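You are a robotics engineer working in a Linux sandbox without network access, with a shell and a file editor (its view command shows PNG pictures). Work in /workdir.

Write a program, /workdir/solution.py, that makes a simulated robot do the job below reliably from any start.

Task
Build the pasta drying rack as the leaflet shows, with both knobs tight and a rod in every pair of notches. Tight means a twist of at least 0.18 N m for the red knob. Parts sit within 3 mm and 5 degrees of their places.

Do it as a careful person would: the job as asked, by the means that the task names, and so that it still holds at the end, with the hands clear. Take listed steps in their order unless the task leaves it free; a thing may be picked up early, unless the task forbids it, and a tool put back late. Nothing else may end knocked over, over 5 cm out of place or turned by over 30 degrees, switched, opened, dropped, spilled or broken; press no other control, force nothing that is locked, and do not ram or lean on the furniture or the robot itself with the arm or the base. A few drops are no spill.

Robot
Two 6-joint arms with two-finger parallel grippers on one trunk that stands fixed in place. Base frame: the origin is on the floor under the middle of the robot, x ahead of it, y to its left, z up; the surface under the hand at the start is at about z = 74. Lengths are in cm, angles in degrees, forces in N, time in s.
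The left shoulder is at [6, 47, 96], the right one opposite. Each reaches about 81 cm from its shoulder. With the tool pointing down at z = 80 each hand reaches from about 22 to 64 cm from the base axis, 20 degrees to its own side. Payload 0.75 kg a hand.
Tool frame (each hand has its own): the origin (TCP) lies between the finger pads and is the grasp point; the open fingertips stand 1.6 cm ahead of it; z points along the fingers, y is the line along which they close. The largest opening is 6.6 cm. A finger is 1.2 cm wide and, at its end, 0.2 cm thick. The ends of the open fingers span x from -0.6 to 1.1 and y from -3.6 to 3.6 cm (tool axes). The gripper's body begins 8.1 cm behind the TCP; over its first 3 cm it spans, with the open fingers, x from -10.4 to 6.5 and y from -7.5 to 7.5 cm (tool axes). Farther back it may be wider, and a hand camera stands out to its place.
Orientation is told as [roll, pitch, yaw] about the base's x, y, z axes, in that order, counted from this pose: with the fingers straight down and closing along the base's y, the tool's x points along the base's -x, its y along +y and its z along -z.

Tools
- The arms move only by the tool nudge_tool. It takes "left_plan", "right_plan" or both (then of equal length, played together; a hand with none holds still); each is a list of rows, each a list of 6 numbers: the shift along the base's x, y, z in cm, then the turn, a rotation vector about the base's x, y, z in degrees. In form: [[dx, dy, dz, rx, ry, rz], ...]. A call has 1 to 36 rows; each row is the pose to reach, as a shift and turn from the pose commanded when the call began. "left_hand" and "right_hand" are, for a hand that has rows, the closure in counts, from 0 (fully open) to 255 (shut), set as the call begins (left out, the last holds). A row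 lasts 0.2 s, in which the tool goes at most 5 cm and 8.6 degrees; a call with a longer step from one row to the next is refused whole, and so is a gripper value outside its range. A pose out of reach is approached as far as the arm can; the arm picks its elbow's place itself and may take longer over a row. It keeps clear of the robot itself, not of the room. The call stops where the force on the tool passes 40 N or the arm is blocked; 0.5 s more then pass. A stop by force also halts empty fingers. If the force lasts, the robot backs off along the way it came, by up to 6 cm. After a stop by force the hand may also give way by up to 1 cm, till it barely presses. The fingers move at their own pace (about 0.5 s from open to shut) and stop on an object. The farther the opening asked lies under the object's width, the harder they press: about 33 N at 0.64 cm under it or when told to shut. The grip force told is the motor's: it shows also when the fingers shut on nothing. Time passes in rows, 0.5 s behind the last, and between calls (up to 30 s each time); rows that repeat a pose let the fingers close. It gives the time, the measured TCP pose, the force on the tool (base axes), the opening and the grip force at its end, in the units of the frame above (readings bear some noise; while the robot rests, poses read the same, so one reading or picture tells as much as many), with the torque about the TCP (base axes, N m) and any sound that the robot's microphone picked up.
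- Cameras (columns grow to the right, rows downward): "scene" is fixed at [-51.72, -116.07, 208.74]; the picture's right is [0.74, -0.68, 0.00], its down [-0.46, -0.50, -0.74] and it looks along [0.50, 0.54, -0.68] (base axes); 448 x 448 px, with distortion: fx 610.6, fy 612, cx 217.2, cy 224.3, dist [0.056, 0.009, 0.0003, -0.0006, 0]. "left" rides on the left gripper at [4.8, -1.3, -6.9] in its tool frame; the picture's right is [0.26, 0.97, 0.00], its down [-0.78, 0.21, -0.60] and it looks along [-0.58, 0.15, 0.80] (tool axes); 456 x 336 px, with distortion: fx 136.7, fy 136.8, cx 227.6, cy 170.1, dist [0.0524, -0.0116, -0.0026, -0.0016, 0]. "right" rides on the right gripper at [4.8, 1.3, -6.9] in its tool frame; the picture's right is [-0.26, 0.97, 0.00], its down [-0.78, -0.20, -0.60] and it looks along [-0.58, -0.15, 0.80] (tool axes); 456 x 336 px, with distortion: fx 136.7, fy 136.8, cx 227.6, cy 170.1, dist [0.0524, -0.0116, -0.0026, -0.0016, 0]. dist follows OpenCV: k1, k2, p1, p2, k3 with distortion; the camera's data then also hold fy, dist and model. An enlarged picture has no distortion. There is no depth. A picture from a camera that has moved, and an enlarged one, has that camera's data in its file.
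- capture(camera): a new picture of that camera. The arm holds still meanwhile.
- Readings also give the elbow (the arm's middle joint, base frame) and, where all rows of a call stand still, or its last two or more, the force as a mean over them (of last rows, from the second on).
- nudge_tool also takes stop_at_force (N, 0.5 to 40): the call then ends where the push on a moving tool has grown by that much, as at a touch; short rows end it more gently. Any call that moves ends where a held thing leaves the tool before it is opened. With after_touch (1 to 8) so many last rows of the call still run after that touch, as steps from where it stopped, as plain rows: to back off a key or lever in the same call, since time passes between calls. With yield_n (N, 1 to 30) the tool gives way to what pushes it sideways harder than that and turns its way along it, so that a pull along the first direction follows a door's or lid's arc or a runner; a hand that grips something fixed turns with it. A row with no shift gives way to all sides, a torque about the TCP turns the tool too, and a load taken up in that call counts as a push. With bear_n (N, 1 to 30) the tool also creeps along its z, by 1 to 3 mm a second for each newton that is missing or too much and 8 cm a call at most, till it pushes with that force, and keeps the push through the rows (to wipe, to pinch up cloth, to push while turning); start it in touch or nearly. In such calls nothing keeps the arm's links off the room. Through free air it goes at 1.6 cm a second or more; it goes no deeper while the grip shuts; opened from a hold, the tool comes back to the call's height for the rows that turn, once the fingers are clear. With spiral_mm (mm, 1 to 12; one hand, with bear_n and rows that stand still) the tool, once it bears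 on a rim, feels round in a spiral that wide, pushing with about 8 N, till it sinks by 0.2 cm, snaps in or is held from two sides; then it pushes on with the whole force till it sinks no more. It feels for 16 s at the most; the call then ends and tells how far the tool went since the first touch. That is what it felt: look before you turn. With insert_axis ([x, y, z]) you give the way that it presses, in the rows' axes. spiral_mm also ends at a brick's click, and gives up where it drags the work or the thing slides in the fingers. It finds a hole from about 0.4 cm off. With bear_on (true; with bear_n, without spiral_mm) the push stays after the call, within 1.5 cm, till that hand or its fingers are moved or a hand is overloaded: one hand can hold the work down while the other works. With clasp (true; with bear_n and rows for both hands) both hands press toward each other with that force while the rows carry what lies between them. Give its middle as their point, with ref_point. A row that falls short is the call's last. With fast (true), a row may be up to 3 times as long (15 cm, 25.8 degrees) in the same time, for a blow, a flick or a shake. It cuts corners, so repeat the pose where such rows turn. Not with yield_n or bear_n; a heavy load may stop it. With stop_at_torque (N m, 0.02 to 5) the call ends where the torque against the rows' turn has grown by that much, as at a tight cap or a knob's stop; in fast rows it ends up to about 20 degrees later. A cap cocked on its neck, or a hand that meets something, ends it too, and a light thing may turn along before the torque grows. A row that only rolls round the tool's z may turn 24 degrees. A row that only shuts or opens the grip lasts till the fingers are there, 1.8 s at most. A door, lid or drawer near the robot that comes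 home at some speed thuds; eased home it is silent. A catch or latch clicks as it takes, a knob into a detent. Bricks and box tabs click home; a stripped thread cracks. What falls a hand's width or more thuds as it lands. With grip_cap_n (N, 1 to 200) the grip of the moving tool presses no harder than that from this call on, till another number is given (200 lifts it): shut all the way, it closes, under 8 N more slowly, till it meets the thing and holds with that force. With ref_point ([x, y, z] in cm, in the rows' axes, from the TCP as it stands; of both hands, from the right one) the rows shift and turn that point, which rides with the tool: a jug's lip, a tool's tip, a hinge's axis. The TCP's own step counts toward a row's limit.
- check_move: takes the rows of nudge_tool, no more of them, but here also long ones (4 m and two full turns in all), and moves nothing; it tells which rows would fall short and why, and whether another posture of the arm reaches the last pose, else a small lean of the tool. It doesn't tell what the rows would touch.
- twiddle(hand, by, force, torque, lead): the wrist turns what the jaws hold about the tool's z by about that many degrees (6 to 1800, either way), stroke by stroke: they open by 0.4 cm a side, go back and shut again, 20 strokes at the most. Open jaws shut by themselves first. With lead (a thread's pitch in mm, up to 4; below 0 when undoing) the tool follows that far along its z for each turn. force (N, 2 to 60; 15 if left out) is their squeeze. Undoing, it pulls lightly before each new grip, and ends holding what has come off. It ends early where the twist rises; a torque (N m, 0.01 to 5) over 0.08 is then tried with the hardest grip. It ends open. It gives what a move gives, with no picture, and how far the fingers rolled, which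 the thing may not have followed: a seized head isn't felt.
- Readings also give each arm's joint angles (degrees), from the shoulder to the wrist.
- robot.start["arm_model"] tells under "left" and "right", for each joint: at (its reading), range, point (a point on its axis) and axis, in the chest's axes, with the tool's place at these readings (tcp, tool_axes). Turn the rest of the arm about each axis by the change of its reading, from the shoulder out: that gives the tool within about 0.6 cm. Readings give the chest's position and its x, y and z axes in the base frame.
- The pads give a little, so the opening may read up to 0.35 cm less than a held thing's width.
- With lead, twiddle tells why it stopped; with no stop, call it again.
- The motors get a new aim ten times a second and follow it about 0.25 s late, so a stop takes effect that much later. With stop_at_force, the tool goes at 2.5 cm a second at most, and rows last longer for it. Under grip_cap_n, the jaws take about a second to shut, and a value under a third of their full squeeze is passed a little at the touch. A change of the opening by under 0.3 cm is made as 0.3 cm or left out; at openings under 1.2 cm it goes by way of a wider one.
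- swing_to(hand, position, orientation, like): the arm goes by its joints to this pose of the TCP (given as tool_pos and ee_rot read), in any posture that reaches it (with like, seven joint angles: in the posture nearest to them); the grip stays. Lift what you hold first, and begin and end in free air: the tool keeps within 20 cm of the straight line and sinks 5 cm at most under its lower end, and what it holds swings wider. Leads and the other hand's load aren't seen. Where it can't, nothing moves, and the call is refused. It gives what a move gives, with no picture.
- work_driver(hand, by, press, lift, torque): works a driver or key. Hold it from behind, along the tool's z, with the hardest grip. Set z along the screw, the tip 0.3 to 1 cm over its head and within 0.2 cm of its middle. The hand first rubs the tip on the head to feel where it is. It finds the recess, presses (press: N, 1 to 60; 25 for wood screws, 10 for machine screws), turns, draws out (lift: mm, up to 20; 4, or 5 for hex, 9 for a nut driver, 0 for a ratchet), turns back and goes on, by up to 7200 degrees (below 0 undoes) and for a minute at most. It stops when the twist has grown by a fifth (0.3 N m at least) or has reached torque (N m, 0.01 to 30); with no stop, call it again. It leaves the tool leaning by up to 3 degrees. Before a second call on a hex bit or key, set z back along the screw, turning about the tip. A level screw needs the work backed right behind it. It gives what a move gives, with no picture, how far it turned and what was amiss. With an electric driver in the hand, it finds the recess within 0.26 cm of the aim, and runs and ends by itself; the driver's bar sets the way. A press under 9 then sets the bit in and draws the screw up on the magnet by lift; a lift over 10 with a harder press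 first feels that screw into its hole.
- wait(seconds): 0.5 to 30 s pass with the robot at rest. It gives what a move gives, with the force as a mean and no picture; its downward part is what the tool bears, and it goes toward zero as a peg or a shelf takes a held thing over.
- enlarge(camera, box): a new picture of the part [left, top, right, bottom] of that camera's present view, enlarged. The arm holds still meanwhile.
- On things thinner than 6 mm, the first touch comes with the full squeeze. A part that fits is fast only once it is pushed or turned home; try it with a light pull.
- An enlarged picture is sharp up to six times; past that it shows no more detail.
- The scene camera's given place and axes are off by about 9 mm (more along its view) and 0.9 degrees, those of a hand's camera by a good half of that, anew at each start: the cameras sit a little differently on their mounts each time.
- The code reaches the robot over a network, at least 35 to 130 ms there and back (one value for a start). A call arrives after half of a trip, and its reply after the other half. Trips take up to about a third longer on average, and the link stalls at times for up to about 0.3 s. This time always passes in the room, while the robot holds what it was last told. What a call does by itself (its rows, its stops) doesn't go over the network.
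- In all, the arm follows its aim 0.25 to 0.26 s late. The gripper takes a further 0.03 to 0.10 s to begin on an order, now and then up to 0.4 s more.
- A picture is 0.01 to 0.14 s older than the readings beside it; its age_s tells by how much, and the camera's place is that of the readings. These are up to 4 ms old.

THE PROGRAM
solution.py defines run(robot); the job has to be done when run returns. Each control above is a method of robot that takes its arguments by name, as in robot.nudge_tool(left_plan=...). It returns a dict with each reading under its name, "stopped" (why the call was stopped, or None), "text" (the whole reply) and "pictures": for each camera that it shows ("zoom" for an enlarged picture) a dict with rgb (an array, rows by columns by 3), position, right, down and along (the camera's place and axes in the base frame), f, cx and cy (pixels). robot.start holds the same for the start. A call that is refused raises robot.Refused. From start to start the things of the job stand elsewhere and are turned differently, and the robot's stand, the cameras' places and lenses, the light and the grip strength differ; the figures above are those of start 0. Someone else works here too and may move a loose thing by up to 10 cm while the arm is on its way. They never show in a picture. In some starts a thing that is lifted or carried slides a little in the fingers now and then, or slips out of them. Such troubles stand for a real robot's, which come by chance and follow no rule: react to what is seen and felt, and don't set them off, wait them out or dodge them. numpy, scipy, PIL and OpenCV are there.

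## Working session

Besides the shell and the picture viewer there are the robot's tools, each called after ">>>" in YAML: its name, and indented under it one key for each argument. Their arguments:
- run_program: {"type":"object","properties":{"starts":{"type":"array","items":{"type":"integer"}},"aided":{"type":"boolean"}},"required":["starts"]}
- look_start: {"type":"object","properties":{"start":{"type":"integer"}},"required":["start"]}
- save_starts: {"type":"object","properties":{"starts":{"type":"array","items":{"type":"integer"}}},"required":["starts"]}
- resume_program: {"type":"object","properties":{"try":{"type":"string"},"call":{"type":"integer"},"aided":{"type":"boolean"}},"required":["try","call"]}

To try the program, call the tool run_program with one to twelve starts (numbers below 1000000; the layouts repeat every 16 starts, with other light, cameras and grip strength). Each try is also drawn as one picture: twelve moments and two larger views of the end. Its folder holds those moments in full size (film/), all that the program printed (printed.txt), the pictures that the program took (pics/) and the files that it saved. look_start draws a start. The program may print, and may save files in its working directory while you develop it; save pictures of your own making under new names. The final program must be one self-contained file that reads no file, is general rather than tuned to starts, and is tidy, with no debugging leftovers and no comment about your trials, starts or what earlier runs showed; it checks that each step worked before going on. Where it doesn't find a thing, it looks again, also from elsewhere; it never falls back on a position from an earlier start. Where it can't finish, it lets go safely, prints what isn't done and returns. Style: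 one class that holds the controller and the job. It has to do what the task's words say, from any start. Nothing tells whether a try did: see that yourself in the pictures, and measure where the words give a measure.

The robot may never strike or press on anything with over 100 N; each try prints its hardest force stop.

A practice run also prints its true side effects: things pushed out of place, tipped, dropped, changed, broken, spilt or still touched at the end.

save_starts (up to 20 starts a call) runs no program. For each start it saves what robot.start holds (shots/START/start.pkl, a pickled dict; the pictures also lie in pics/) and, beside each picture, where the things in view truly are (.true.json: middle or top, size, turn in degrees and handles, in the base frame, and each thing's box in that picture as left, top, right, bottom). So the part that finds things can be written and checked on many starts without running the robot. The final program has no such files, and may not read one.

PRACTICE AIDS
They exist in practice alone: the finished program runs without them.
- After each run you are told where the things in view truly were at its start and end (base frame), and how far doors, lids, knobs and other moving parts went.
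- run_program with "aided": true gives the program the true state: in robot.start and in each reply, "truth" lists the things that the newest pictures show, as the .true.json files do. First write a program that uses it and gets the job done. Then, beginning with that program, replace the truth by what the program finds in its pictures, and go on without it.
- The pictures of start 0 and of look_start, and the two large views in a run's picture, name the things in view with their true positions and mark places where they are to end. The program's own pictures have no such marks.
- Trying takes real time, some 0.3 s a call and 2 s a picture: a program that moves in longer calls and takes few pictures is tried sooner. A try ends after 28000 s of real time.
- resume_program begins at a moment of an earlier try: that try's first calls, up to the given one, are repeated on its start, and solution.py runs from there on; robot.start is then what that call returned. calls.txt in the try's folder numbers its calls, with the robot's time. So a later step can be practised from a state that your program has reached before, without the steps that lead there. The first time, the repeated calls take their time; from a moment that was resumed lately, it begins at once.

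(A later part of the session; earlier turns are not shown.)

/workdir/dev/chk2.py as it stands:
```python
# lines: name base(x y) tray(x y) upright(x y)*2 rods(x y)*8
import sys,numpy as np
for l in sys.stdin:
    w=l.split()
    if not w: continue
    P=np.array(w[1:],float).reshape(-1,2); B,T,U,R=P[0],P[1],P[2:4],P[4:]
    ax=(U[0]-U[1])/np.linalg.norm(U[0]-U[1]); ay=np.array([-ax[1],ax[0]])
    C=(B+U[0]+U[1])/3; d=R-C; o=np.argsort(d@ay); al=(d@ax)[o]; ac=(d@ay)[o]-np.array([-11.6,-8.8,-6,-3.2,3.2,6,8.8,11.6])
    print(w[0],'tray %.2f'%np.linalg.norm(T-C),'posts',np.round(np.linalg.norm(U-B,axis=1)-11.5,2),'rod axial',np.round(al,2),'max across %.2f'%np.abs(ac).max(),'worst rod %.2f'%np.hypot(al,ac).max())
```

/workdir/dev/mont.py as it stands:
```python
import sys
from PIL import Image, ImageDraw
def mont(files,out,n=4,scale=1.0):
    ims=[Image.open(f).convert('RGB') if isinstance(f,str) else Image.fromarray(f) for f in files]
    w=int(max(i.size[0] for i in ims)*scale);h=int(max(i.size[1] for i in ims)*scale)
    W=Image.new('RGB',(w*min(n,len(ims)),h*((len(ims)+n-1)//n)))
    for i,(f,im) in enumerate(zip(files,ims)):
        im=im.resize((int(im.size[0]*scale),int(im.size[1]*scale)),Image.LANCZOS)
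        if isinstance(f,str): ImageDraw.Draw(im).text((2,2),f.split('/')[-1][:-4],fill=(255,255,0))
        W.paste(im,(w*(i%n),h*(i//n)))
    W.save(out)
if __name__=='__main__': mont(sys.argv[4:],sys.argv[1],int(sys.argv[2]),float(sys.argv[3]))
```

>>> run_program:
  starts: [103,104,105,106,107,108,109,110,111,112,113,114]

```text
start 103: the program ran to its end; ended at 1020 s after 704 calls; force stops 0; side effects: none; picture: runs/062_start103/film.png
truly, at the start (base frame, cm): rack base middle [52.7, -20.5, 75.5], turned -99.0 degrees; flour tray middle [64.0, -67.7, 74.9], turned 13.0 degrees; square upright middle [52.6, -40.2, 75.3], turned -98.0 degrees; notched bearer middle [31.9, -11.8, 74.9], turned -94.0 degrees; square upright middle [45.8, -49.4, 75.3], turned -80.0 degrees; notched bearer middle [39.5, -18.9, 74.9], turned -90.0 degrees; drying rod middle [52.2, 34.7, 74.7], turned -8.0 degrees; drying rod middle [47.9, 19.3, 75.6], turned 8.0 degrees; drying rod middle [48.4, 16.1, 75.6], turned 8.0 degrees; drying rod middle [48.8, 12.9, 75.6], turned 8.0 degrees; drying rod middle [49.2, 9.8, 75.6], turned 8.0 degrees; drying rod middle [49.6, 6.6, 75.6], turned 8.0 degrees; drying rod middle [50.1, 3.4, 75.6], turned 8.0 degrees; drying rod middle [50.5, 0.2, 75.6], turned 8.0 degrees; red knob middle [37.5, -57.5, 75.1], turned 11.0 degrees; red knob middle [35.2, -36.3, 75.1], turned 7.0 degrees
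truly, at the end (base frame, cm): rack base middle [48.8, -27.7, 75.5], turned -85.0 degrees; flour tray middle [49.0, -27.8, 77.5], turned -85.0 degrees; square upright middle [49.8, -39.2, 85.4], turned -84.0 degrees; notched bearer middle [49.8, -39.2, 94.5], turned -175.0 degrees; square upright middle [47.8, -16.2, 85.4], turned -84.0 degrees; notched bearer middle [47.8, -16.3, 94.5], turned -175.0 degrees; drying rod middle [54.8, -27.2, 95.0], turned -85.0 degrees; drying rod middle [42.8, -28.2, 95.0], turned -85.0 degrees; drying rod middle [37.3, -28.8, 95.0], turned -85.0 degrees; drying rod middle [60.4, -26.7, 95.0], turned -85.0 degrees; drying rod middle [40.0, -28.4, 95.0], turned -85.0 degrees; drying rod middle [57.6, -27.0, 95.0], turned -85.0 degrees; drying rod middle [52.0, -27.4, 95.0], turned -85.0 degrees; drying rod middle [45.6, -27.9, 95.0], turned -85.0 degrees; red knob middle [47.8, -16.2, 96.5], turned 129.0 degrees; red knob middle [49.8, -39.2, 96.5], turned -25.0 degrees
The rack is built.

start 104: the program ran to its end; ended at 1172 s after 845 calls; force stops 0; side effects: none; picture: runs/062_start104/film.png
truly, at the start (base frame, cm): rack base middle [62.4, -9.7, 75.5], turned 85.0 degrees; flour tray middle [57.1, -53.3, 74.9], turned 93.0 degrees; square upright middle [55.0, -30.3, 75.3], turned -100.0 degrees; notched bearer middle [33.0, -22.5, 74.9], turned -84.0 degrees; square upright middle [54.7, -38.7, 75.3], turned -90.0 degrees; notched bearer middle [43.4, -8.7, 74.9], turned -97.0 degrees; drying rod middle [52.6, 31.6, 75.6], turned 3.0 degrees; drying rod middle [52.8, 28.4, 75.6], turned 3.0 degrees; drying rod middle [55.6, 42.5, 74.7], turned -9.0 degrees; drying rod middle [53.1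, 22.0, 75.6], turned 3.0 degrees; drying rod middle [53.2, 18.8, 75.6], turned 3.0 degrees; drying rod middle [53.4, 15.6, 75.6], turned 3.0 degrees; drying rod middle [53.5, 12.4, 75.6], turned 3.0 degrees; drying rod middle [53.7, 9.3, 75.6], turned 3.0 degrees; red knob middle [39.8, -31.2, 75.1], turned -77.0 degrees; red knob middle [50.3, -6.4, 75.1], turned 122.0 degrees
truly, at the end (base frame, cm): rack base middle [49.9, -45.4, 75.5], turned 86.0 degrees; flour tray middle [49.7, -45.3, 77.5], turned 86.0 degrees; square upright middle [49.1, -56.9, 85.4], turned -93.0 degrees; notched bearer middle [49.1, -56.9, 94.5], turned 176.0 degrees; square upright middle [50.7, -33.9, 85.4], turned -93.0 degrees; notched bearer middle [50.7, -34.0, 94.5], turned -4.0 degrees; drying rod middle [55.8, -45.8, 95.0], turned -94.0 degrees; drying rod middle [41.1, -44.8, 95.0], turned -94.0 degrees; drying rod middle [46.7, -45.3, 95.0], turned -94.0 degrees; drying rod middle [61.5, -46.4, 95.0], turned -94.0 degrees; drying rod middle [38.3, -44.5, 95.0], turned -94.0 degrees; drying rod middle [58.7, -46.0, 95.0], turned -94.0 degrees; drying rod middle [43.8, -45.1, 95.0], turned -94.0 degrees; drying rod middle [53.0, -45.7, 95.0], turned -94.0 degrees; red knob middle [49.1, -56.9, 96.5], turned -57.0 degrees; red knob middle [50.7, -33.9, 96.5], turned -136.0 degrees
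Setback: tray 1 slipped out of the right hand
Setback: rod 3 slipped out of the left hand
Setback: rod 1 is not where it was
The rack is built.

start 105: the program ran to its end; ended at 977 s after 695 calls; force stops 0; side effects: none; picture: runs/062_start105/film.png
truly, at the start (base frame, cm): rack base middle [41.0, -2.0, 75.5], turned -92.0 degrees; flour tray middle [66.5, -40.6, 74.9], turned -130.0 degrees; square upright middle [43.3, -21.8, 75.3], turned -89.0 degrees; notched bearer middle [24.3, 1.7, 74.9], turned -97.0 degrees; square upright middle [38.2, -28.6, 75.3], turned -84.0 degrees; notched bearer middle [30.8, -1.0, 74.9], turned -90.0 degrees; drying rod middle [37.7, 42.7, 75.6], turned -6.0 degrees; drying rod middle [34.8, 49.3, 74.7], turned 175.0 degrees; drying rod middle [37.0, 36.4, 75.6], turned -6.0 degrees; drying rod middle [36.7, 33.2, 75.6], turned -6.0 degrees; drying rod middle [36.3, 30.0, 75.6], turned -6.0 degrees; drying rod middle [36.0, 26.8, 75.6], turned -6.0 degrees; drying rod middle [35.7, 23.6, 75.6], turned -6.0 degrees; drying rod middle [35.3, 20.4, 75.6], turned -6.0 degrees; red knob middle [24.3, -37.7, 75.1], turned 158.0 degrees; red knob middle [45.2, -48.0, 75.1], turned -121.0 degrees
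truly, at the end (base frame, cm): rack base middle [43.9, -19.6, 75.5], turned -78.0 degrees; flour tray middle [44.1, -19.7, 77.5], turned 102.0 degrees; square upright middle [41.6, -8.3, 85.4], turned -77.0 degrees; notched bearer middle [46.3, -30.8, 94.5], turned -169.0 degrees; square upright middle [46.3, -30.8, 85.4], turned -77.0 degrees; notched bearer middle [41.6, -8.3, 94.5], turned -168.0 degrees; drying rod middle [38.1, -20.8, 95.0], turned 102.0 degrees; drying rod middle [47.1, -18.9, 95.0], turned 102.0 degrees; drying rod middle [52.5, -17.7, 95.0], turned -78.0 degrees; drying rod middle [35.4, -21.4, 95.0], turned -78.0 degrees; drying rod middle [55.3, -17.2, 95.0], turned -78.0 degrees; drying rod middle [32.6, -21.9, 95.0], turned -78.0 degrees; drying rod middle [49.8, -18.3, 95.0], turned 102.0 degrees; drying rod middle [40.8, -20.3, 95.0], turned 102.0 degrees; red knob middle [46.3, -30.8, 96.5], turned -164.0 degrees; red knob middle [41.6, -8.3, 96.5], turned -25.0 degrees
The rack is built.

start 106: the program ran to its end; ended at 886 s after 642 calls; force stops 0; side effects: none; picture: runs/062_start106/film.png
truly, at the start (base frame, cm): rack base middle [47.6, -15.1, 75.5], turned 94.0 degrees; flour tray middle [40.2, -58.0, 74.9], turned -96.0 degrees; square upright middle [53.7, -35.9, 75.3], turned -91.0 degrees; notched bearer middle [27.0, -19.7, 74.9], turned -103.0 degrees; square upright middle [47.7, -42.0, 75.3], turned -91.0 degrees; notched bearer middle [34.7, -12.3, 74.9], turned -89.0 degrees; drying rod middle [42.4, 30.5, 75.6], turned 1.0 degrees; drying rod middle [42.4, 27.3, 75.6], turned 1.0 degrees; drying rod middle [42.5, 24.1, 75.6], turned 1.0 degrees; drying rod middle [42.5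, 20.9, 75.6], turned 1.0 degrees; drying rod middle [42.6, 17.7, 75.6], turned 1.0 degrees; drying rod middle [42.6, 14.5, 75.6], turned 1.0 degrees; drying rod middle [42.7, 11.3, 75.6], turned 1.0 degrees; drying rod middle [42.7, 8.1, 75.6], turned 1.0 degrees; red knob middle [36.6, -30.0, 75.1], turned -101.0 degrees; red knob middle [28.6, -48.2, 75.1], turned 102.0 degrees
truly, at the end (base frame, cm): rack base middle [47.9, -30.2, 75.5], turned 97.0 degrees; flour tray middle [48.0, -30.3, 77.5], turned -83.0 degrees; square upright middle [46.5, -18.7, 85.4], turned -82.0 degrees; notched bearer middle [46.5, -18.7, 94.5], turned -173.0 degrees; square upright middle [49.3, -41.6, 85.4], turned -82.0 degrees; notched bearer middle [49.3, -41.6, 94.5], turned 6.0 degrees; drying rod middle [41.9, -30.8, 95.0], turned -83.0 degrees; drying rod middle [53.9, -29.5, 95.0], turned -83.0 degrees; drying rod middle [36.3, -31.6, 95.0], turned -83.0 degrees; drying rod middle [59.4, -28.8, 95.0], turned -83.0 degrees; drying rod middle [56.6, -29.1, 95.0], turned -83.0 degrees; drying rod middle [39.1, -31.2, 95.0], turned -83.0 degrees; drying rod middle [51.0, -29.7, 95.0], turned -83.0 degrees; drying rod middle [44.7, -30.5, 95.0], turned 97.0 degrees; red knob middle [49.3, -41.6, 96.5], turned -69.0 degrees; red knob middle [46.5, -18.7, 96.5], turned -135.0 degrees
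The rack is built.

start 107: the program ran to its end; ended at 1105 s after 829 calls; force stops 0; side effects: none; picture: runs/062_start107/film.png
truly, at the start (base frame, cm): rack base middle [55.5, -1.0, 75.5], turned -82.0 degrees; flour tray middle [63.4, -43.0, 74.9], turned 66.0 degrees; square upright middle [52.4, -22.0, 75.3], turned -88.0 degrees; notched bearer middle [35.0, -1.4, 74.9], turned -90.0 degrees; square upright middle [53.6, -27.7, 75.3], turned -97.0 degrees; notched bearer middle [42.4, 0.3, 74.9], turned -88.0 degrees; drying rod middle [44.7, 40.9, 75.6], turned 1.0 degrees; drying rod middle [61.2, 50.1, 74.7], turned 0.0 degrees; drying rod middle [44.8, 34.5, 75.6], turned 1.0 degrees; drying rod middle [44.9, 31.3, 75.6], turned 1.0 degrees; drying rod middle [44.9, 28.1, 75.6], turned 1.0 degrees; drying rod middle [44.9, 24.9, 75.6], turned 1.0 degrees; drying rod middle [45.0, 21.7, 75.6], turned 1.0 degrees; drying rod middle [45.0, 18.5, 75.6], turned 1.0 degrees; red knob middle [35.1, -18.9, 75.1], turned -122.0 degrees; red knob middle [45.3, -34.2, 75.1], turned 37.0 degrees
truly, at the end (base frame, cm): rack base middle [45.5, -26.9, 75.5], turned -89.0 degrees; flour tray middle [45.5, -27.0, 77.5], turned -89.0 degrees; square upright middle [45.6, -38.4, 85.4], turned -88.0 degrees; notched bearer middle [45.6, -38.4, 94.5], turned -180.0 degrees; square upright middle [45.3, -15.4, 85.4], turned -88.0 degrees; notched bearer middle [45.3, -15.4, 94.5], turned -180.0 degrees; drying rod middle [51.4, -26.9, 95.0], turned 91.0 degrees; drying rod middle [42.3, -26.9, 95.0], turned -89.0 degrees; drying rod middle [57.1, -26.7, 95.0], turned -89.0 degrees; drying rod middle [33.8, -27.0, 95.0], turned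 -89.0 degrees; drying rod middle [54.2, -26.8, 95.0], turned -89.0 degrees; drying rod middle [36.7, -27.0, 95.0], turned -89.0 degrees; drying rod middle [48.6, -26.8, 95.0], turned -89.0 degrees; drying rod middle [39.5, -26.9, 95.0], turned -89.0 degrees; red knob middle [45.3, -15.4, 96.5], turned 23.0 degrees; red knob middle [45.6, -38.4, 96.5], turned -117.0 degrees
Setback: base 1 is not where it was
Setback: rod 6 slipped out of the left hand
The rack is built.

start 108: the program ran to its end; ended at 1041 s after 775 calls; force stops 0; side effects: none; picture: runs/062_start108/film.png
truly, at the start (base frame, cm): rack base middle [42.8, 6.9, 75.5], turned 101.0 degrees; flour tray middle [55.9, -34.8, 74.9], turned -27.0 degrees; square upright middle [42.9, -14.6, 75.3], turned -80.0 degrees; notched bearer middle [23.3, 6.5, 74.9], turned -86.0 degrees; square upright middle [43.0, -21.0, 75.3], turned -89.0 degrees; notched bearer middle [29.1, 6.2, 74.9], turned -94.0 degrees; drying rod middle [48.6, 48.8, 75.6], turned 4.0 degrees; drying rod middle [48.8, 45.6, 75.6], turned 4.0 degrees; drying rod middle [47.7, 57.0, 74.7], turned -175.0 degrees; drying rod middle [49.2, 39.2, 75.6], turned 4.0 degrees; drying rod middle [49.5, 36.0, 75.6], turned 4.0 degrees; drying rod middle [49.7, 32.8, 75.6], turned 4.0 degrees; drying rod middle [49.9, 29.7, 75.6], turned 4.0 degrees; drying rod middle [50.1, 26.5, 75.6], turned 4.0 degrees; red knob middle [24.8, -23.3, 75.1], turned 26.0 degrees; red knob middle [26.1, -12.3, 75.1], turned 76.0 degrees
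truly, at the end (base frame, cm): rack base middle [37.8, -26.3, 75.5], turned 68.0 degrees; flour tray middle [37.9, -26.5, 77.5], turned 68.0 degrees; square upright middle [42.2, -15.7, 85.4], turned -111.0 degrees; notched bearer middle [42.2, -15.7, 94.5], turned -23.0 degrees; square upright middle [33.5, -37.0, 85.4], turned -23.0 degrees; notched bearer middle [33.5, -37.0, 94.5], turned -22.0 degrees; drying rod middle [29.7, -23.0, 95.0], turned -112.0 degrees; drying rod middle [43.3, -28.6, 95.0], turned -112.0 degrees; drying rod middle [34.8, -25.2, 95.0], turned 68.0 degrees; drying rod middle [48.6, -30.7, 95.0], turned -112.0 degrees; drying rod middle [27.1, -22.0, 95.0], turned -112.0 degrees; drying rod middle [45.9, -29.7, 95.0], turned -112.0 degrees; drying rod middle [40.8, -27.7, 95.0], turned -112.0 degrees; drying rod middle [32.2, -24.1, 95.0], turned -112.0 degrees; red knob middle [33.5, -37.0, 96.5], turned 24.0 degrees; red knob middle [42.2, -15.7, 96.5], turned -70.0 degrees
Setback: upright 1 slipped out of the right hand
Setback: tray 1 slipped out of the right hand
Setback: knob 1 has slid in the fingers
The rack is built.

start 109: the program ran to its end; ended at 967 s after 723 calls; force stops 0; side effects: none; picture: runs/062_start109/film.png
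truly, at the start (base frame, cm): rack base middle [49.5, 6.9, 75.5], turned -84.0 degrees; flour tray middle [50.8, -30.6, 74.9], turned -4.0 degrees; square upright middle [45.8, -14.1, 75.3], turned -86.0 degrees; notched bearer middle [29.1, 1.4, 74.9], turned -79.0 degrees; square upright middle [52.6, -19.8, 75.3], turned -85.0 degrees; notched bearer middle [38.2, 6.8, 74.9], turned -92.0 degrees; drying rod middle [44.0, 47.7, 75.6], turned 0.0 degrees; drying rod middle [44.0, 44.5, 75.6], turned 0.0 degrees; drying rod middle [47.2, 52.5, 74.7], turned -4.0 degrees; drying rod middle [44.0, 38.1, 75.6], turned 0.0 degrees; drying rod middle [44.0, 34.9, 75.6], turned 0.0 degrees; drying rod middle [49.7, 60.6, 74.7], turned -7.0 degrees; drying rod middle [44.0, 28.5, 75.6], turned 0.0 degrees; drying rod middle [44.0, 25.3, 75.6], turned 0.0 degrees; red knob middle [35.2, -24.3, 75.1], turned -25.0 degrees; red knob middle [36.9, -35.6, 75.1], turned -135.0 degrees
truly, at the end (base frame, cm): rack base middle [49.6, -33.7, 75.5], turned -82.0 degrees; flour tray middle [49.6, -33.9, 77.5], turned 98.0 degrees; square upright middle [48.0, -22.3, 85.4], turned -81.0 degrees; notched bearer middle [48.0, -22.3, 94.5], turned 8.0 degrees; square upright middle [51.1, -45.1, 85.4], turned -81.0 degrees; notched bearer middle [51.1, -45.1, 94.5], turned -173.0 degrees; drying rod middle [55.5, -32.9, 95.0], turned 98.0 degrees; drying rod middle [43.6, -34.6, 95.0], turned 98.0 degrees; drying rod middle [58.3, -32.5, 95.0], turned -82.0 degrees; drying rod middle [38.1, -35.2, 95.0], turned -82.0 degrees; drying rod middle [61.1, -32.2, 95.0], turned -82.0 degrees; drying rod middle [40.9, -34.8, 95.0], turned -82.0 degrees; drying rod middle [46.4, -34.1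, 95.0], turned -82.0 degrees; drying rod middle [52.7, -33.3, 95.0], turned -82.0 degrees; red knob middle [48.0, -22.3, 96.5], turned 102.0 degrees; red knob middle [51.1, -45.1, 96.5], turned 81.0 degrees
The rack is built.

start 110: the program ran to its end; ended at 895 s after 652 calls; force stops 0; side effects: none; picture: runs/062_start110/film.png
truly, at the start (base frame, cm): rack base middle [48.9, -10.7, 75.5], turned 88.0 degrees; flour tray middle [53.5, -49.7, 74.9], turned -151.0 degrees; square upright middle [55.3, -30.8, 75.3], turned -91.0 degrees; notched bearer middle [27.6, -6.7, 74.9], turned -89.0 degrees; square upright middle [51.1, -37.8, 75.3], turned -92.0 degrees; notched bearer middle [37.0, -16.8, 74.9], turned -86.0 degrees; drying rod middle [41.6, 38.4, 74.7], turned 4.0 degrees; drying rod middle [45.4, 28.6, 75.6], turned 6.0 degrees; drying rod middle [45.7, 25.4, 75.6], turned 6.0 degrees; drying rod middle [46.0, 22.3, 75.6], turned 6.0 degrees; drying rod middle [46.4, 19.1, 75.6], turned 6.0 degrees; drying rod middle [46.7, 15.9, 75.6], turned 6.0 degrees; drying rod middle [47.0, 12.7, 75.6], turned 6.0 degrees; drying rod middle [47.4, 9.5, 75.6], turned 6.0 degrees; red knob middle [30.3, -30.5, 75.1], turned -136.0 degrees; red knob middle [34.2, -38.4, 75.1], turned 115.0 degrees
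truly, at the end (base frame, cm): rack base middle [45.5, -16.6, 75.5], turned 124.0 degrees; flour tray middle [45.3, -16.6, 77.5], turned 124.0 degrees; square upright middle [52.0, -26.2, 85.4], turned -54.0 degrees; notched bearer middle [52.0, -26.2, 94.5], turned 34.0 degrees; square upright middle [39.1, -7.1, 85.4], turned -54.0 degrees; notched bearer middle [39.1, -7.1, 94.5], turned -147.0 degrees; drying rod middle [48.2, -14.8, 95.0], turned -56.0 degrees; drying rod middle [40.5, -20.0, 95.0], turned 124.0 degrees; drying rod middle [35.9, -23.0, 95.0], turned -56.0 degrees; drying rod middle [55.2, -10.3, 95.0], turned -56.0 degrees; drying rod middle [38.2, -21.5, 95.0], turned -56.0 degrees; drying rod middle [52.9, -11.8, 95.0], turned -56.0 degrees; drying rod middle [50.5, -13.3, 95.0], turned -56.0 degrees; drying rod middle [42.8, -18.3, 95.0], turned -56.0 degrees; red knob middle [39.1, -7.1, 96.5], turned 132.0 degrees; red knob middle [52.0, -26.2, 96.5], turned -126.0 degrees
The rack is built.

start 111: the program ran to its end; ended at 997 s after 679 calls; force stops 0; side effects: none; picture: runs/062_start111/film.png
truly, at the start (base frame, cm): rack base middle [47.7, -10.3, 75.5], turned -49.0 degrees; flour tray middle [46.6, -49.5, 74.9], turned -147.0 degrees; square upright middle [38.4, -29.8, 75.3], turned -86.0 degrees; notched bearer middle [25.7, -4.0, 74.9], turned -87.0 degrees; square upright middle [39.1, -36.0, 75.3], turned -87.0 degrees; notched bearer middle [30.8, -11.0, 74.9], turned -90.0 degrees; drying rod middle [45.3, 46.9, 74.7], turned 148.0 degrees; drying rod middle [41.2, 29.3, 75.6], turned 8.0 degrees; drying rod middle [41.7, 26.1, 75.6], turned 8.0 degrees; drying rod middle [42.1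, 23.0, 75.6], turned 8.0 degrees; drying rod middle [42.6, 19.8, 75.6], turned 8.0 degrees; drying rod middle [43.1, 16.6, 75.6], turned 8.0 degrees; drying rod middle [43.5, 13.5, 75.6], turned 8.0 degrees; drying rod middle [44.0, 10.3, 75.6], turned 8.0 degrees; red knob middle [28.0, -43.9, 75.1], turned 127.0 degrees; red knob middle [29.4, -51.7, 75.1], turned 135.0 degrees
truly, at the end (base frame, cm): rack base middle [43.4, -15.4, 75.5], turned -49.0 degrees; flour tray middle [43.2, -15.4, 77.5], turned 131.0 degrees; square upright middle [51.0, -24.0, 85.4], turned -47.0 degrees; notched bearer middle [35.8, -6.7, 94.5], turned 41.0 degrees; square upright middle [35.8, -6.7, 85.4], turned -48.0 degrees; notched bearer middle [51.0, -24.0, 94.5], turned -139.0 degrees; drying rod middle [41.0, -17.4, 95.0], turned -49.0 degrees; drying rod middle [47.9, -11.4, 95.0], turned 131.0 degrees; drying rod middle [36.8, -21.1, 95.0], turned 131.0 degrees; drying rod middle [50.0, -9.6, 95.0], turned 131.0 degrees; drying rod middle [34.7, -22.9, 95.0], turned 131.0 degrees; drying rod middle [52.1, -7.7, 95.0], turned 131.0 degrees; drying rod middle [45.8, -13.3, 95.0], turned 131.0 degrees; drying rod middle [38.9, -19.4, 95.0], turned -49.0 degrees; red knob middle [35.8, -6.7, 96.5], turned -167.0 degrees; red knob middle [51.0, -24.0, 96.5], turned -159.0 degrees
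Setback: upright 1 slipped out of the right hand
The rack is built.

start 112: the program ran to its end; ended at 1140 s after 785 calls; force stops 2, the hardest at 45 N; side effects: none; picture: runs/062_start112/film.png
truly, at the start (base frame, cm): rack base middle [47.5, -8.9, 75.5], turned -83.0 degrees; flour tray middle [40.9, -53.6, 74.9], turned -103.0 degrees; square upright middle [34.9, -30.6, 75.3], turned -80.0 degrees; notched bearer middle [23.1, -11.3, 74.9], turned -89.0 degrees; square upright middle [42.8, -36.5, 75.3], turned -90.0 degrees; notched bearer middle [31.5, -9.8, 74.9], turned 84.0 degrees; drying rod middle [45.7, 39.5, 74.7], turned -170.0 degrees; drying rod middle [44.0, 28.8, 75.6], turned -2.0 degrees; drying rod middle [43.9, 25.6, 75.6], turned -2.0 degrees; drying rod middle [43.8, 22.4, 75.6], turned -2.0 degrees; drying rod middle [43.7, 19.2, 75.6], turned -2.0 degrees; drying rod middle [43.6, 16.0, 75.6], turned -2.0 degrees; drying rod middle [43.6, 12.8, 75.6], turned -2.0 degrees; drying rod middle [43.5, 9.6, 75.6], turned -2.0 degrees; red knob middle [28.8, -51.2, 75.1], turned 162.0 degrees; red knob middle [27.1, -46.1, 75.1], turned -177.0 degrees
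truly, at the end (base frame, cm): rack base middle [43.7, -21.6, 75.5], turned -80.0 degrees; flour tray middle [43.8, -21.7, 77.5], turned -80.0 degrees; square upright middle [41.6, -10.3, 85.4], turned -79.0 degrees; notched bearer middle [41.6, -10.3, 94.5], turned 10.0 degrees; square upright middle [45.8, -32.9, 85.4], turned -78.0 degrees; notched bearer middle [45.8, -32.9, 94.5], turned 10.0 degrees; drying rod middle [49.6, -20.6, 95.0], turned 100.0 degrees; drying rod middle [35.0, -23.1, 95.0], turned -79.0 degrees; drying rod middle [55.0, -19.6, 95.0], turned -80.0 degrees; drying rod middle [32.3, -23.6, 95.0], turned -79.0 degrees; drying rod middle [40.5, -22.1, 95.0], turned 101.0 degrees; drying rod middle [52.3, -20.0, 95.0], turned -79.0 degrees; drying rod middle [37.7, -22.7, 95.0], turned -79.0 degrees; drying rod middle [46.9, -21.0, 95.0], turned -79.0 degrees; red knob middle [45.8, -32.9, 96.5], turned -162.0 degrees; red knob middle [41.6, -10.3, 96.5], turned -145.0 degrees
Setback: bearer 1 is not where it was
Setback: rod 6 does not show in the left hand
Setback: rod 6 does not show in the left hand
Setback: rod 3 is not where it was
The rack is built.

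start 113: the program ran to its end; ended at 989 s after 717 calls; force stops 0; side effects: none; picture: runs/062_start113/film.png
truly, at the start (base frame, cm): rack base middle [49.0, -7.3, 75.5], turned -91.0 degrees; flour tray middle [39.0, -52.3, 74.9], turned 84.0 degrees; square upright middle [46.1, -25.8, 75.3], turned -88.0 degrees; notched bearer middle [27.8, -5.4, 74.9], turned -92.0 degrees; square upright middle [45.8, -35.2, 75.3], turned -89.0 degrees; notched bearer middle [36.9, -8.5, 74.9], turned -96.0 degrees; drying rod middle [45.0, 35.9, 75.6], turned -1.0 degrees; drying rod middle [45.0, 32.7, 75.6], turned -1.0 degrees; drying rod middle [42.5, 46.3, 74.7], turned -11.0 degrees; drying rod middle [44.9, 26.3, 75.6], turned -1.0 degrees; drying rod middle [44.8, 23.1, 75.6], turned -1.0 degrees; drying rod middle [44.8, 19.9, 75.6], turned -1.0 degrees; drying rod middle [44.7, 16.7, 75.6], turned -1.0 degrees; drying rod middle [44.7, 13.5, 75.6], turned -1.0 degrees; red knob middle [30.2, -38.4, 75.1], turned 113.0 degrees; red knob middle [30.9, -28.1, 75.1], turned -34.0 degrees
truly, at the end (base frame, cm): rack base middle [42.9, -22.2, 75.5], turned -89.0 degrees; flour tray middle [43.0, -22.4, 77.5], turned 91.0 degrees; square upright middle [43.1, -33.7, 85.4], turned -88.0 degrees; notched bearer middle [42.7, -10.7, 94.5], turned -180.0 degrees; square upright middle [42.7, -10.7, 85.4], turned -88.0 degrees; notched bearer middle [43.1, -33.7, 94.5], turned -179.0 degrees; drying rod middle [48.9, -22.2, 95.0], turned -89.0 degrees; drying rod middle [39.7, -22.2, 95.0], turned -89.0 degrees; drying rod middle [46.1, -22.2, 95.0], turned -89.0 degrees; drying rod middle [31.4, -22.5, 95.0], turned -89.0 degrees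; drying rod middle [54.5, -22.0, 95.0], turned -89.0 degrees; drying rod middle [34.2, -22.4, 95.0], turned -89.0 degrees; drying rod middle [36.9, -22.3, 95.0], turned -89.0 degrees; drying rod middle [51.8, -22.1, 95.0], turned -89.0 degrees; red knob middle [43.1, -33.7, 96.5], turned -107.0 degrees; red knob middle [42.7, -10.7, 96.5], turned -71.0 degrees
The rack is built.

start 114: the program ran to its end; ended at 1039 s after 731 calls; force stops 0; side effects: none; picture: runs/062_start114/film.png
truly, at the start (base frame, cm): rack base middle [58.6, -6.7, 75.5], turned 87.0 degrees; flour tray middle [50.6, -48.8, 74.9], turned 166.0 degrees; square upright middle [53.2, -25.7, 75.3], turned -98.0 degrees; notched bearer middle [29.2, -9.8, 74.9], turned -94.0 degrees; square upright middle [51.8, -35.6, 75.3], turned -99.0 degrees; notched bearer middle [37.7, -11.2, 74.9], turned -85.0 degrees; drying rod middle [54.8, 45.4, 74.7], turned 171.0 degrees; drying rod middle [44.0, 34.5, 75.6], turned 0.0 degrees; drying rod middle [44.0, 31.3, 75.6], turned 0.0 degrees; drying rod middle [44.0, 28.1, 75.6], turned 0.0 degrees; drying rod middle [44.0, 24.9, 75.6], turned 0.0 degrees; drying rod middle [44.0, 21.7, 75.6], turned 0.0 degrees; drying rod middle [39.1, 11.4, 74.7], turned 0.0 degrees; drying rod middle [44.0, 15.3, 75.6], turned 0.0 degrees; red knob middle [46.0, -18.1, 75.1], turned 46.0 degrees; red knob middle [36.8, -34.1, 75.1], turned -7.0 degrees
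truly, at the end (base frame, cm): rack base middle [51.6, -47.6, 75.5], turned 76.0 degrees; flour tray middle [51.7, -47.8, 77.5], turned -104.0 degrees; square upright middle [54.4, -36.5, 85.4], turned -103.0 degrees; notched bearer middle [54.4, -36.5, 94.5], turned 166.0 degrees; square upright middle [48.8, -58.8, 85.4], turned -103.0 degrees; notched bearer middle [48.8, -58.8, 94.5], turned -15.0 degrees; drying rod middle [48.5, -46.8, 95.0], turned -104.0 degrees; drying rod middle [45.8, -46.1, 95.0], turned -104.0 degrees; drying rod middle [60.2, -49.9, 95.0], turned -104.0 degrees; drying rod middle [43.1, -45.5, 95.0], turned -104.0 degrees; drying rod middle [62.8, -50.5, 95.0], turned -104.0 degrees; drying rod middle [40.4, -44.8, 95.0], turned -104.0 degrees; drying rod middle [54.7, -48.4, 95.0], turned 76.0 degrees; drying rod middle [57.4, -49.1, 95.0], turned -104.0 degrees; red knob middle [54.4, -36.5, 96.5], turned -62.0 degrees; red knob middle [48.8, -58.8, 96.5], turned -178.0 degrees
Setback: tray 1 seems not to sit
The rack is built.
```

```bash
cd /workdir; python3 dev/chk2.py <<E
103 48.8 -27.7 49.0 -27.8 49.8 -39.2 47.8 -16.2 54.8 -27.2 42.8 -28.2 37.3 -28.8 60.4 -26.7 40.0 -28.4 57.6 -27.0 52.0 -27.4 45.6 -27.9
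104 49.9 -45.4 49.7 -45.3 49.1 -56.9 50.7 -33.9 55.8 -45.8 41.1 -44.8 46.7 -45.3 61.5 -46.4 38.3 -44.5 58.7 -46.0 43.8 -45.1 53.0 -45.7
105 43.9 -19.6 44.1 -19.7 41.6 -8.3 46.3 -30.8 38.1 -20.8 47.1 -18.9 52.5 -17.7 35.4 -21.4 55.3 -17.2 32.6 -21.9 49.8 -18.3 40.8 -20.3
106 47.9 -30.2 48.0 -30.3 46.5 -18.7 49.3 -41.6 41.9 -30.8 53.9 -29.5 36.3 -31.6 59.4 -28.8 56.6 -29.1 39.1 -31.2 51.0 -29.7 44.7 -30.5
107 45.5 -26.9 45.5 -27.0 45.6 -38.4 45.3 -15.4 51.4 -26.9 42.3 -26.9 57.1 -26.7 33.8 -27.0 54.2 -26.8 36.7 -27.0 48.6 -26.8 39.5 -26.9
108 37.8 -26.3 37.9 -26.5 42.2 -15.7 33.5 -37.0 29.7 -23.0 43.3 -28.6 34.8 -25.2 48.6 -30.7 27.1 -22.0 45.9 -29.7 40.8 -27.7 32.2 -24.1
109 49.6 -33.7 49.6 -33.9 48.0 -22.3 51.1 -45.1 55.5 -32.9 43.6 -34.6 58.3 -32.5 38.1 -35.2 61.1 -32.2 40.9 -34.8 46.4 -34.1 52.7 -33.3
110 45.5 -16.6 45.3 -16.6 52.0 -26.2 39.1 -7.1 48.2 -14.8 40.5 -20.0 35.9 -23.0 55.2 -10.3 38.2 -21.5 52.9 -11.8 50.5 -13.3 42.8 -18.3
111 43.4 -15.4 43.2 -15.4 51.0 -24.0 35.8 -6.7 41.0 -17.4 47.9 -11.4 36.8 -21.1 50.0 -9.6 34.7 -22.9 52.1 -7.7 45.8 -13.3 38.9 -19.4
112 43.7 -21.6 43.8 -21.7 41.6 -10.3 45.8 -32.9 49.6 -20.6 35.0 -23.1 55.0 -19.6 32.3 -23.6 40.5 -22.1 52.3 -20.0 37.7 -22.7 46.9 -21.0
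113 42.9 -22.2 43.0 -22.4 43.1 -33.7 42.7 -10.7 48.9 -22.2 39.7 -22.2 46.1 -22.2 31.4 -22.5 54.5 -22.0 34.2 -22.4 36.9 -22.3 51.8 -22.1
114 51.6 -47.6 51.7 -47.8 54.4 -36.5 48.8 -58.8 48.5 -46.8 45.8 -46.1 60.2 -49.9 43.1 -45.5 62.8 -50.5 40.4 -44.8 54.7 -48.4 57.4 -49.1
E
ls runs/062_start112/film; python3 dev/mont.py /tmp/m.png 4 0.9 $(for s in $(seq 103 114); do ls runs/062_start$s/film/* | grep -v end | tail -1; done)
```

```text
103 tray 0.22 posts [0.04 0.04] rod axial [ 0.1  -0.06 -0.02 -0.08 -0.02  0.02  0.06  0.01] max across 0.05 worst rod 0.11
104 tray 0.22 posts [0.03 0.03] rod axial [-0.09  0.01  0.12  0.12  0.08 -0.01 -0.01  0.19] max across 0.11 worst rod 0.20
105 tray 0.21 posts [ 0.03 -0.05] rod axial [-0.01  0.08  0.04  0.01 -0.08 -0.01 -0.05  0.03] max across 0.07 worst rod 0.09
106 tray 0.17 posts [ 0.08 -0.01] rod axial [-0.04  0.   -0.07  0.09  0.06  0.1   0.04 -0.01] max across 0.09 worst rod 0.11
107 tray 0.11 posts [0. 0.] rod axial [-0.05 -0.01 -0.08 -0.04 -0.06  0.08  0.01 -0.05] max across 0.07 worst rod 0.10
108 tray 0.18 posts [-0.02  0.03] rod axial [ 0.03 -0.07 -0.03 -0.14 -0.1  -0.06  0.01 -0.05] max across 0.08 worst rod 0.16
109 tray 0.20 posts [ 0.01 -0.  ] rod axial [-0.07  0.01 -0.01 -0.03  0.03 -0.09  0.08  0.06] max across 0.06 worst rod 0.10
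110 tray 0.24 posts [ 0.09 -0.05] rod axial [-0.12 -0.07 -0.03 -0.15 -0.03  0.02  0.12  0.16] max across 0.06 worst rod 0.17
111 tray 0.20 posts [-0.02  0.05] rod axial [-0.08 -0.05  0.06 -0.06  0.03 -0.01  0.02 -0.02] max across 0.09 worst rod 0.12
112 tray 0.14 posts [-0.01 -0.01] rod axial [-0.1   0.   -0.09  0.01  0.09  0.01  0.11  0.12] max across 0.12 worst rod 0.16
113 tray 0.22 posts [0. 0.] rod axial [ 0.1   0.05 -0.   -0.06  0.06  0.1   0.05  0.  ] max across 0.10 worst rod 0.14
114 tray 0.19 posts [-0.05  0.04] rod axial [-0.05 -0.1  -0.01  0.01  0.05  0.07 -0.    0.02] max across 0.09 worst rod 0.14
00_0s.png
01_44s.png
02_84s.png
03_131s.png
04_187s.png
05_257s.png
06_393s.png
07_544s.png
08_714s.png
09_835s.png
10_979s.png
11_1140s.png
```

View /workdir/runs/062_start112/film.png

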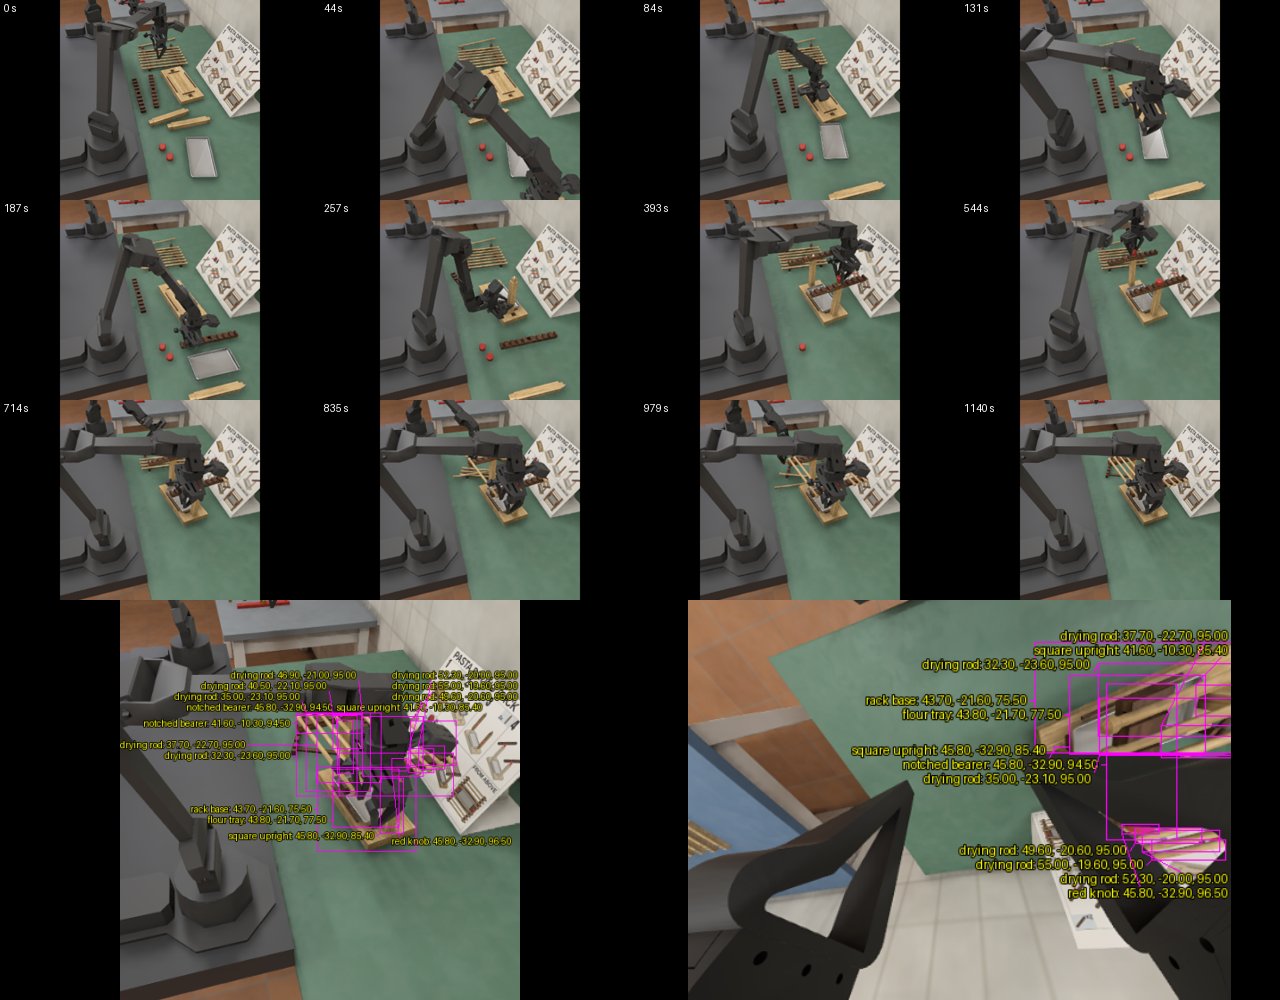

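View /tmp/m.png

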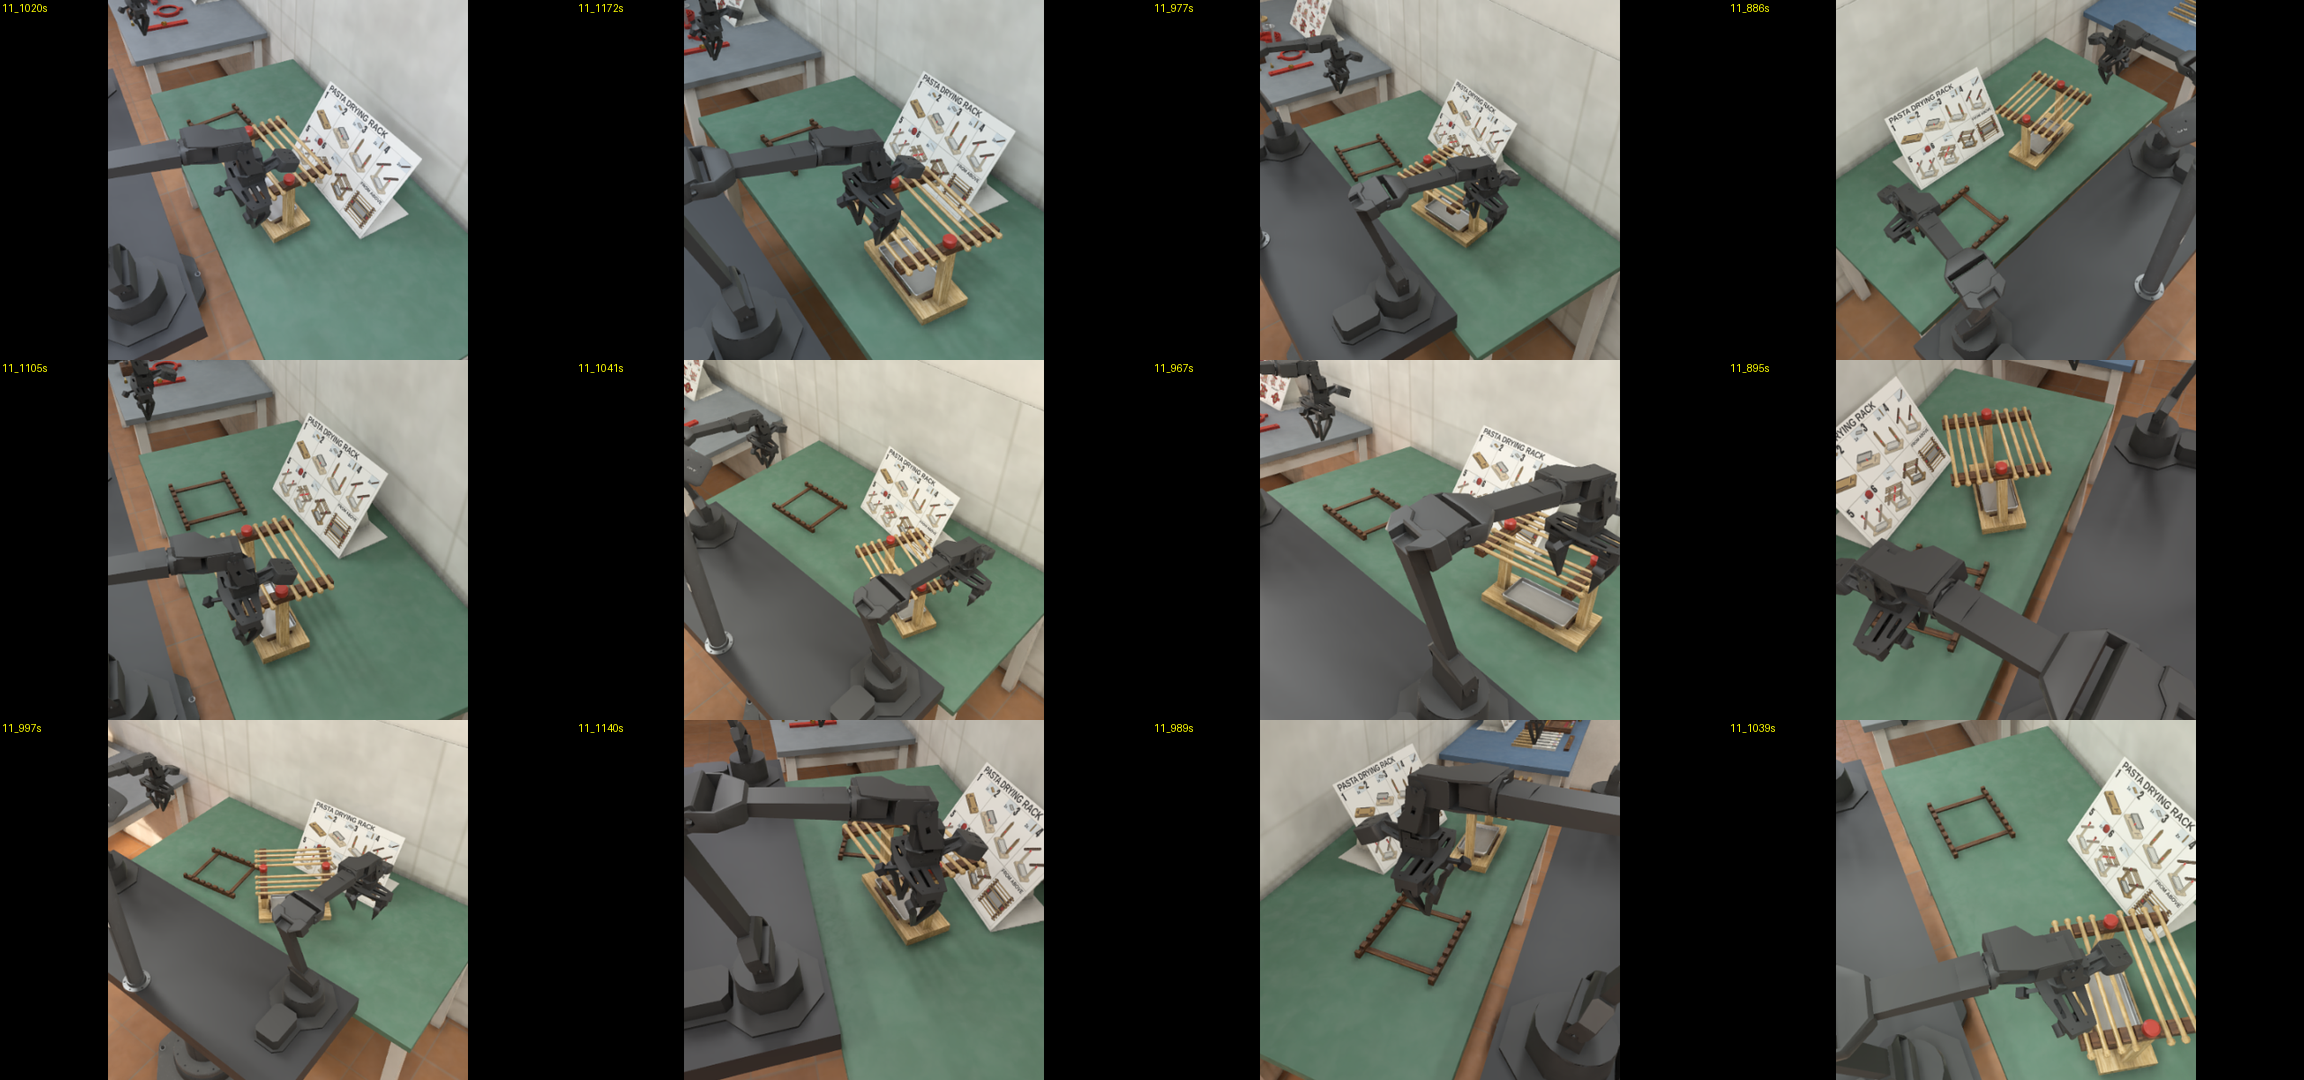

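```bash
cd /workdir; grep -v -E "^[0-9]+ [0-9.]+ s [a-z_]+$" runs/062_start112/calls.txt | head; awk '$2>690 && $2<860' runs/062_start112/calls.txt | awk '{printf "%s:%s:%s ", $1,$2,substr($4,1,2)}'; echo; ls runs/062_start112/pics | grep png | awk '{n=$1+0; if(n>500&&n<680) printf "%s ", n}'
```

```text
478:691.1:nu 479:692.1:nu 480:693.0:nu 481:694.3:nu 482:695.8:nu 483:696.0:en 484:700.3:nu 485:702.8:nu 486:703.0:en 487:704.4:nu 488:704.6:en 489:706.3:nu 490:707.7:nu 491:709.2:nu 492:709.3:en 493:712.5:nu 494:713.8:sw 495:715.8:nu 496:716.0:en 497:719.1:nu 498:719.3:en 499:720.6:nu 500:720.8:en 501:722.6:nu 502:724.0:nu 503:725.4:nu 504:726.8:nu 505:728.5:nu 506:729.9:sw 507:733.1:nu 508:733.2:en 509:736.7:nu 510:737.7:nu 511:737.9:en 512:740.1:nu 513:740.2:en 514:741.5:nu 515:742.6:nu 516:744.0:nu 517:745.4:nu 518:745.6:en 519:750.0:nu 520:752.5:nu 521:752.6:en 522:754.0:nu 523:754.1:en 524:756.0:nu 525:756.8:nu 526:758.3:nu 527:758.4:en 528:761.0:nu 529:762.4:sw 530:764.5:nu 531:764.7:en 532:771.9:nu 533:773.3:sw 534:776.2:nu 535:776.3:en 536:784.4:nu 537:784.6:en 538:786.9:nu 539:787.7:sw 540:789.3:nu 541:790.2:sw 542:791.2:nu 543:792.7:nu 544:792.8:en 545:795.0:nu 546:795.1:en 547:796.8:nu 548:796.9:en 549:799.1:nu 550:799.3:en 551:800.9:nu 552:801.1:en 553:804.2:nu 554:804.3:en 555:806.0:nu 556:806.1:en 557:808.2:nu 558:808.3:en 559:810.0:nu 560:810.1:en 561:812.2:nu 562:812.3:en 563:814.0:nu 564:814.1:en 565:817.0:nu 566:820.0:nu 567:820.2:en 568:824.4:nu 569:824.5:en 570:831.7:nu 571:834.5:nu 572:834.7:en 573:836.0:nu 574:836.2:en 575:837.9:nu 576:838.8:nu 577:840.2:nu 578:841.6:nu 579:841.8:en 580:844.5:nu 581:846.0:sw 582:847.6:nu 583:847.8:en 584:851.1:nu 585:851.2:en 586:852.6:nu 587:852.8:en 588:854.5:nu 589:855.9:nu 590:856.7:nu 591:858.2:nu 592:859.9:nu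 
501 503 507 509 511 513 520 523 525 531 534 536 540 545 547 549 557 560 562 567 571 573 577 581 585 587 595 597 599 601 603 605 607 609 611 613 615 618 620 624 626 631 635 637 639 647 650 652 658 662 664 668 670 672 674 
```

```bash
cd /workdir; P=runs/062_start112/pics; python3 dev/mont.py /tmp/m.png 5 0.7 $P/{571,573,577,581,585,587,595,597,599,601,603,605,607,609,611,613,615,618,620,624}_zoom.png; grep -n -i -E "stop|force" runs/062_start112/calls.txt | head; for n in 577 581 585 587; do cat $P/${n}_zoom.json; echo; done
```

```text
{"position": [32.57, 18.31, 89.39], "right": [-0.334, 0.9425, 0.0118], "down": [0.7914, 0.2736, 0.5466], "along": [0.512, 0.1918, -0.8374], "f": 216.3, "cx": 226.2, "cy": 253.7, "age_s": 0.02}
{"position": [33.86, 5.43, 93.84], "right": [0.5831, 0.4825, 0.6537], "down": [-0.8072, 0.2533, 0.5331], "along": [0.0916, -0.8385, 0.5371], "f": 216.3, "cx": 226.2, "cy": 253.7, "age_s": 0.016}
{"position": [27.65, 40.59, 111.4], "right": [-0.3422, 0.9393, -0.0293], "down": [0.7723, 0.2988, 0.5606], "along": [0.5353, 0.1691, -0.8276], "f": 216.3, "cx": 226.2, "cy": 253.7, "age_s": 0.014}
{"position": [26.13, 2.57, 86.7], "right": [-0.3817, 0.9241, 0.0152], "down": [0.7652, 0.3067, 0.5659], "along": [0.5184, 0.2276, -0.8243], "f": 216.3, "cx": 226.2, "cy": 253.7, "age_s": 0.04}
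```

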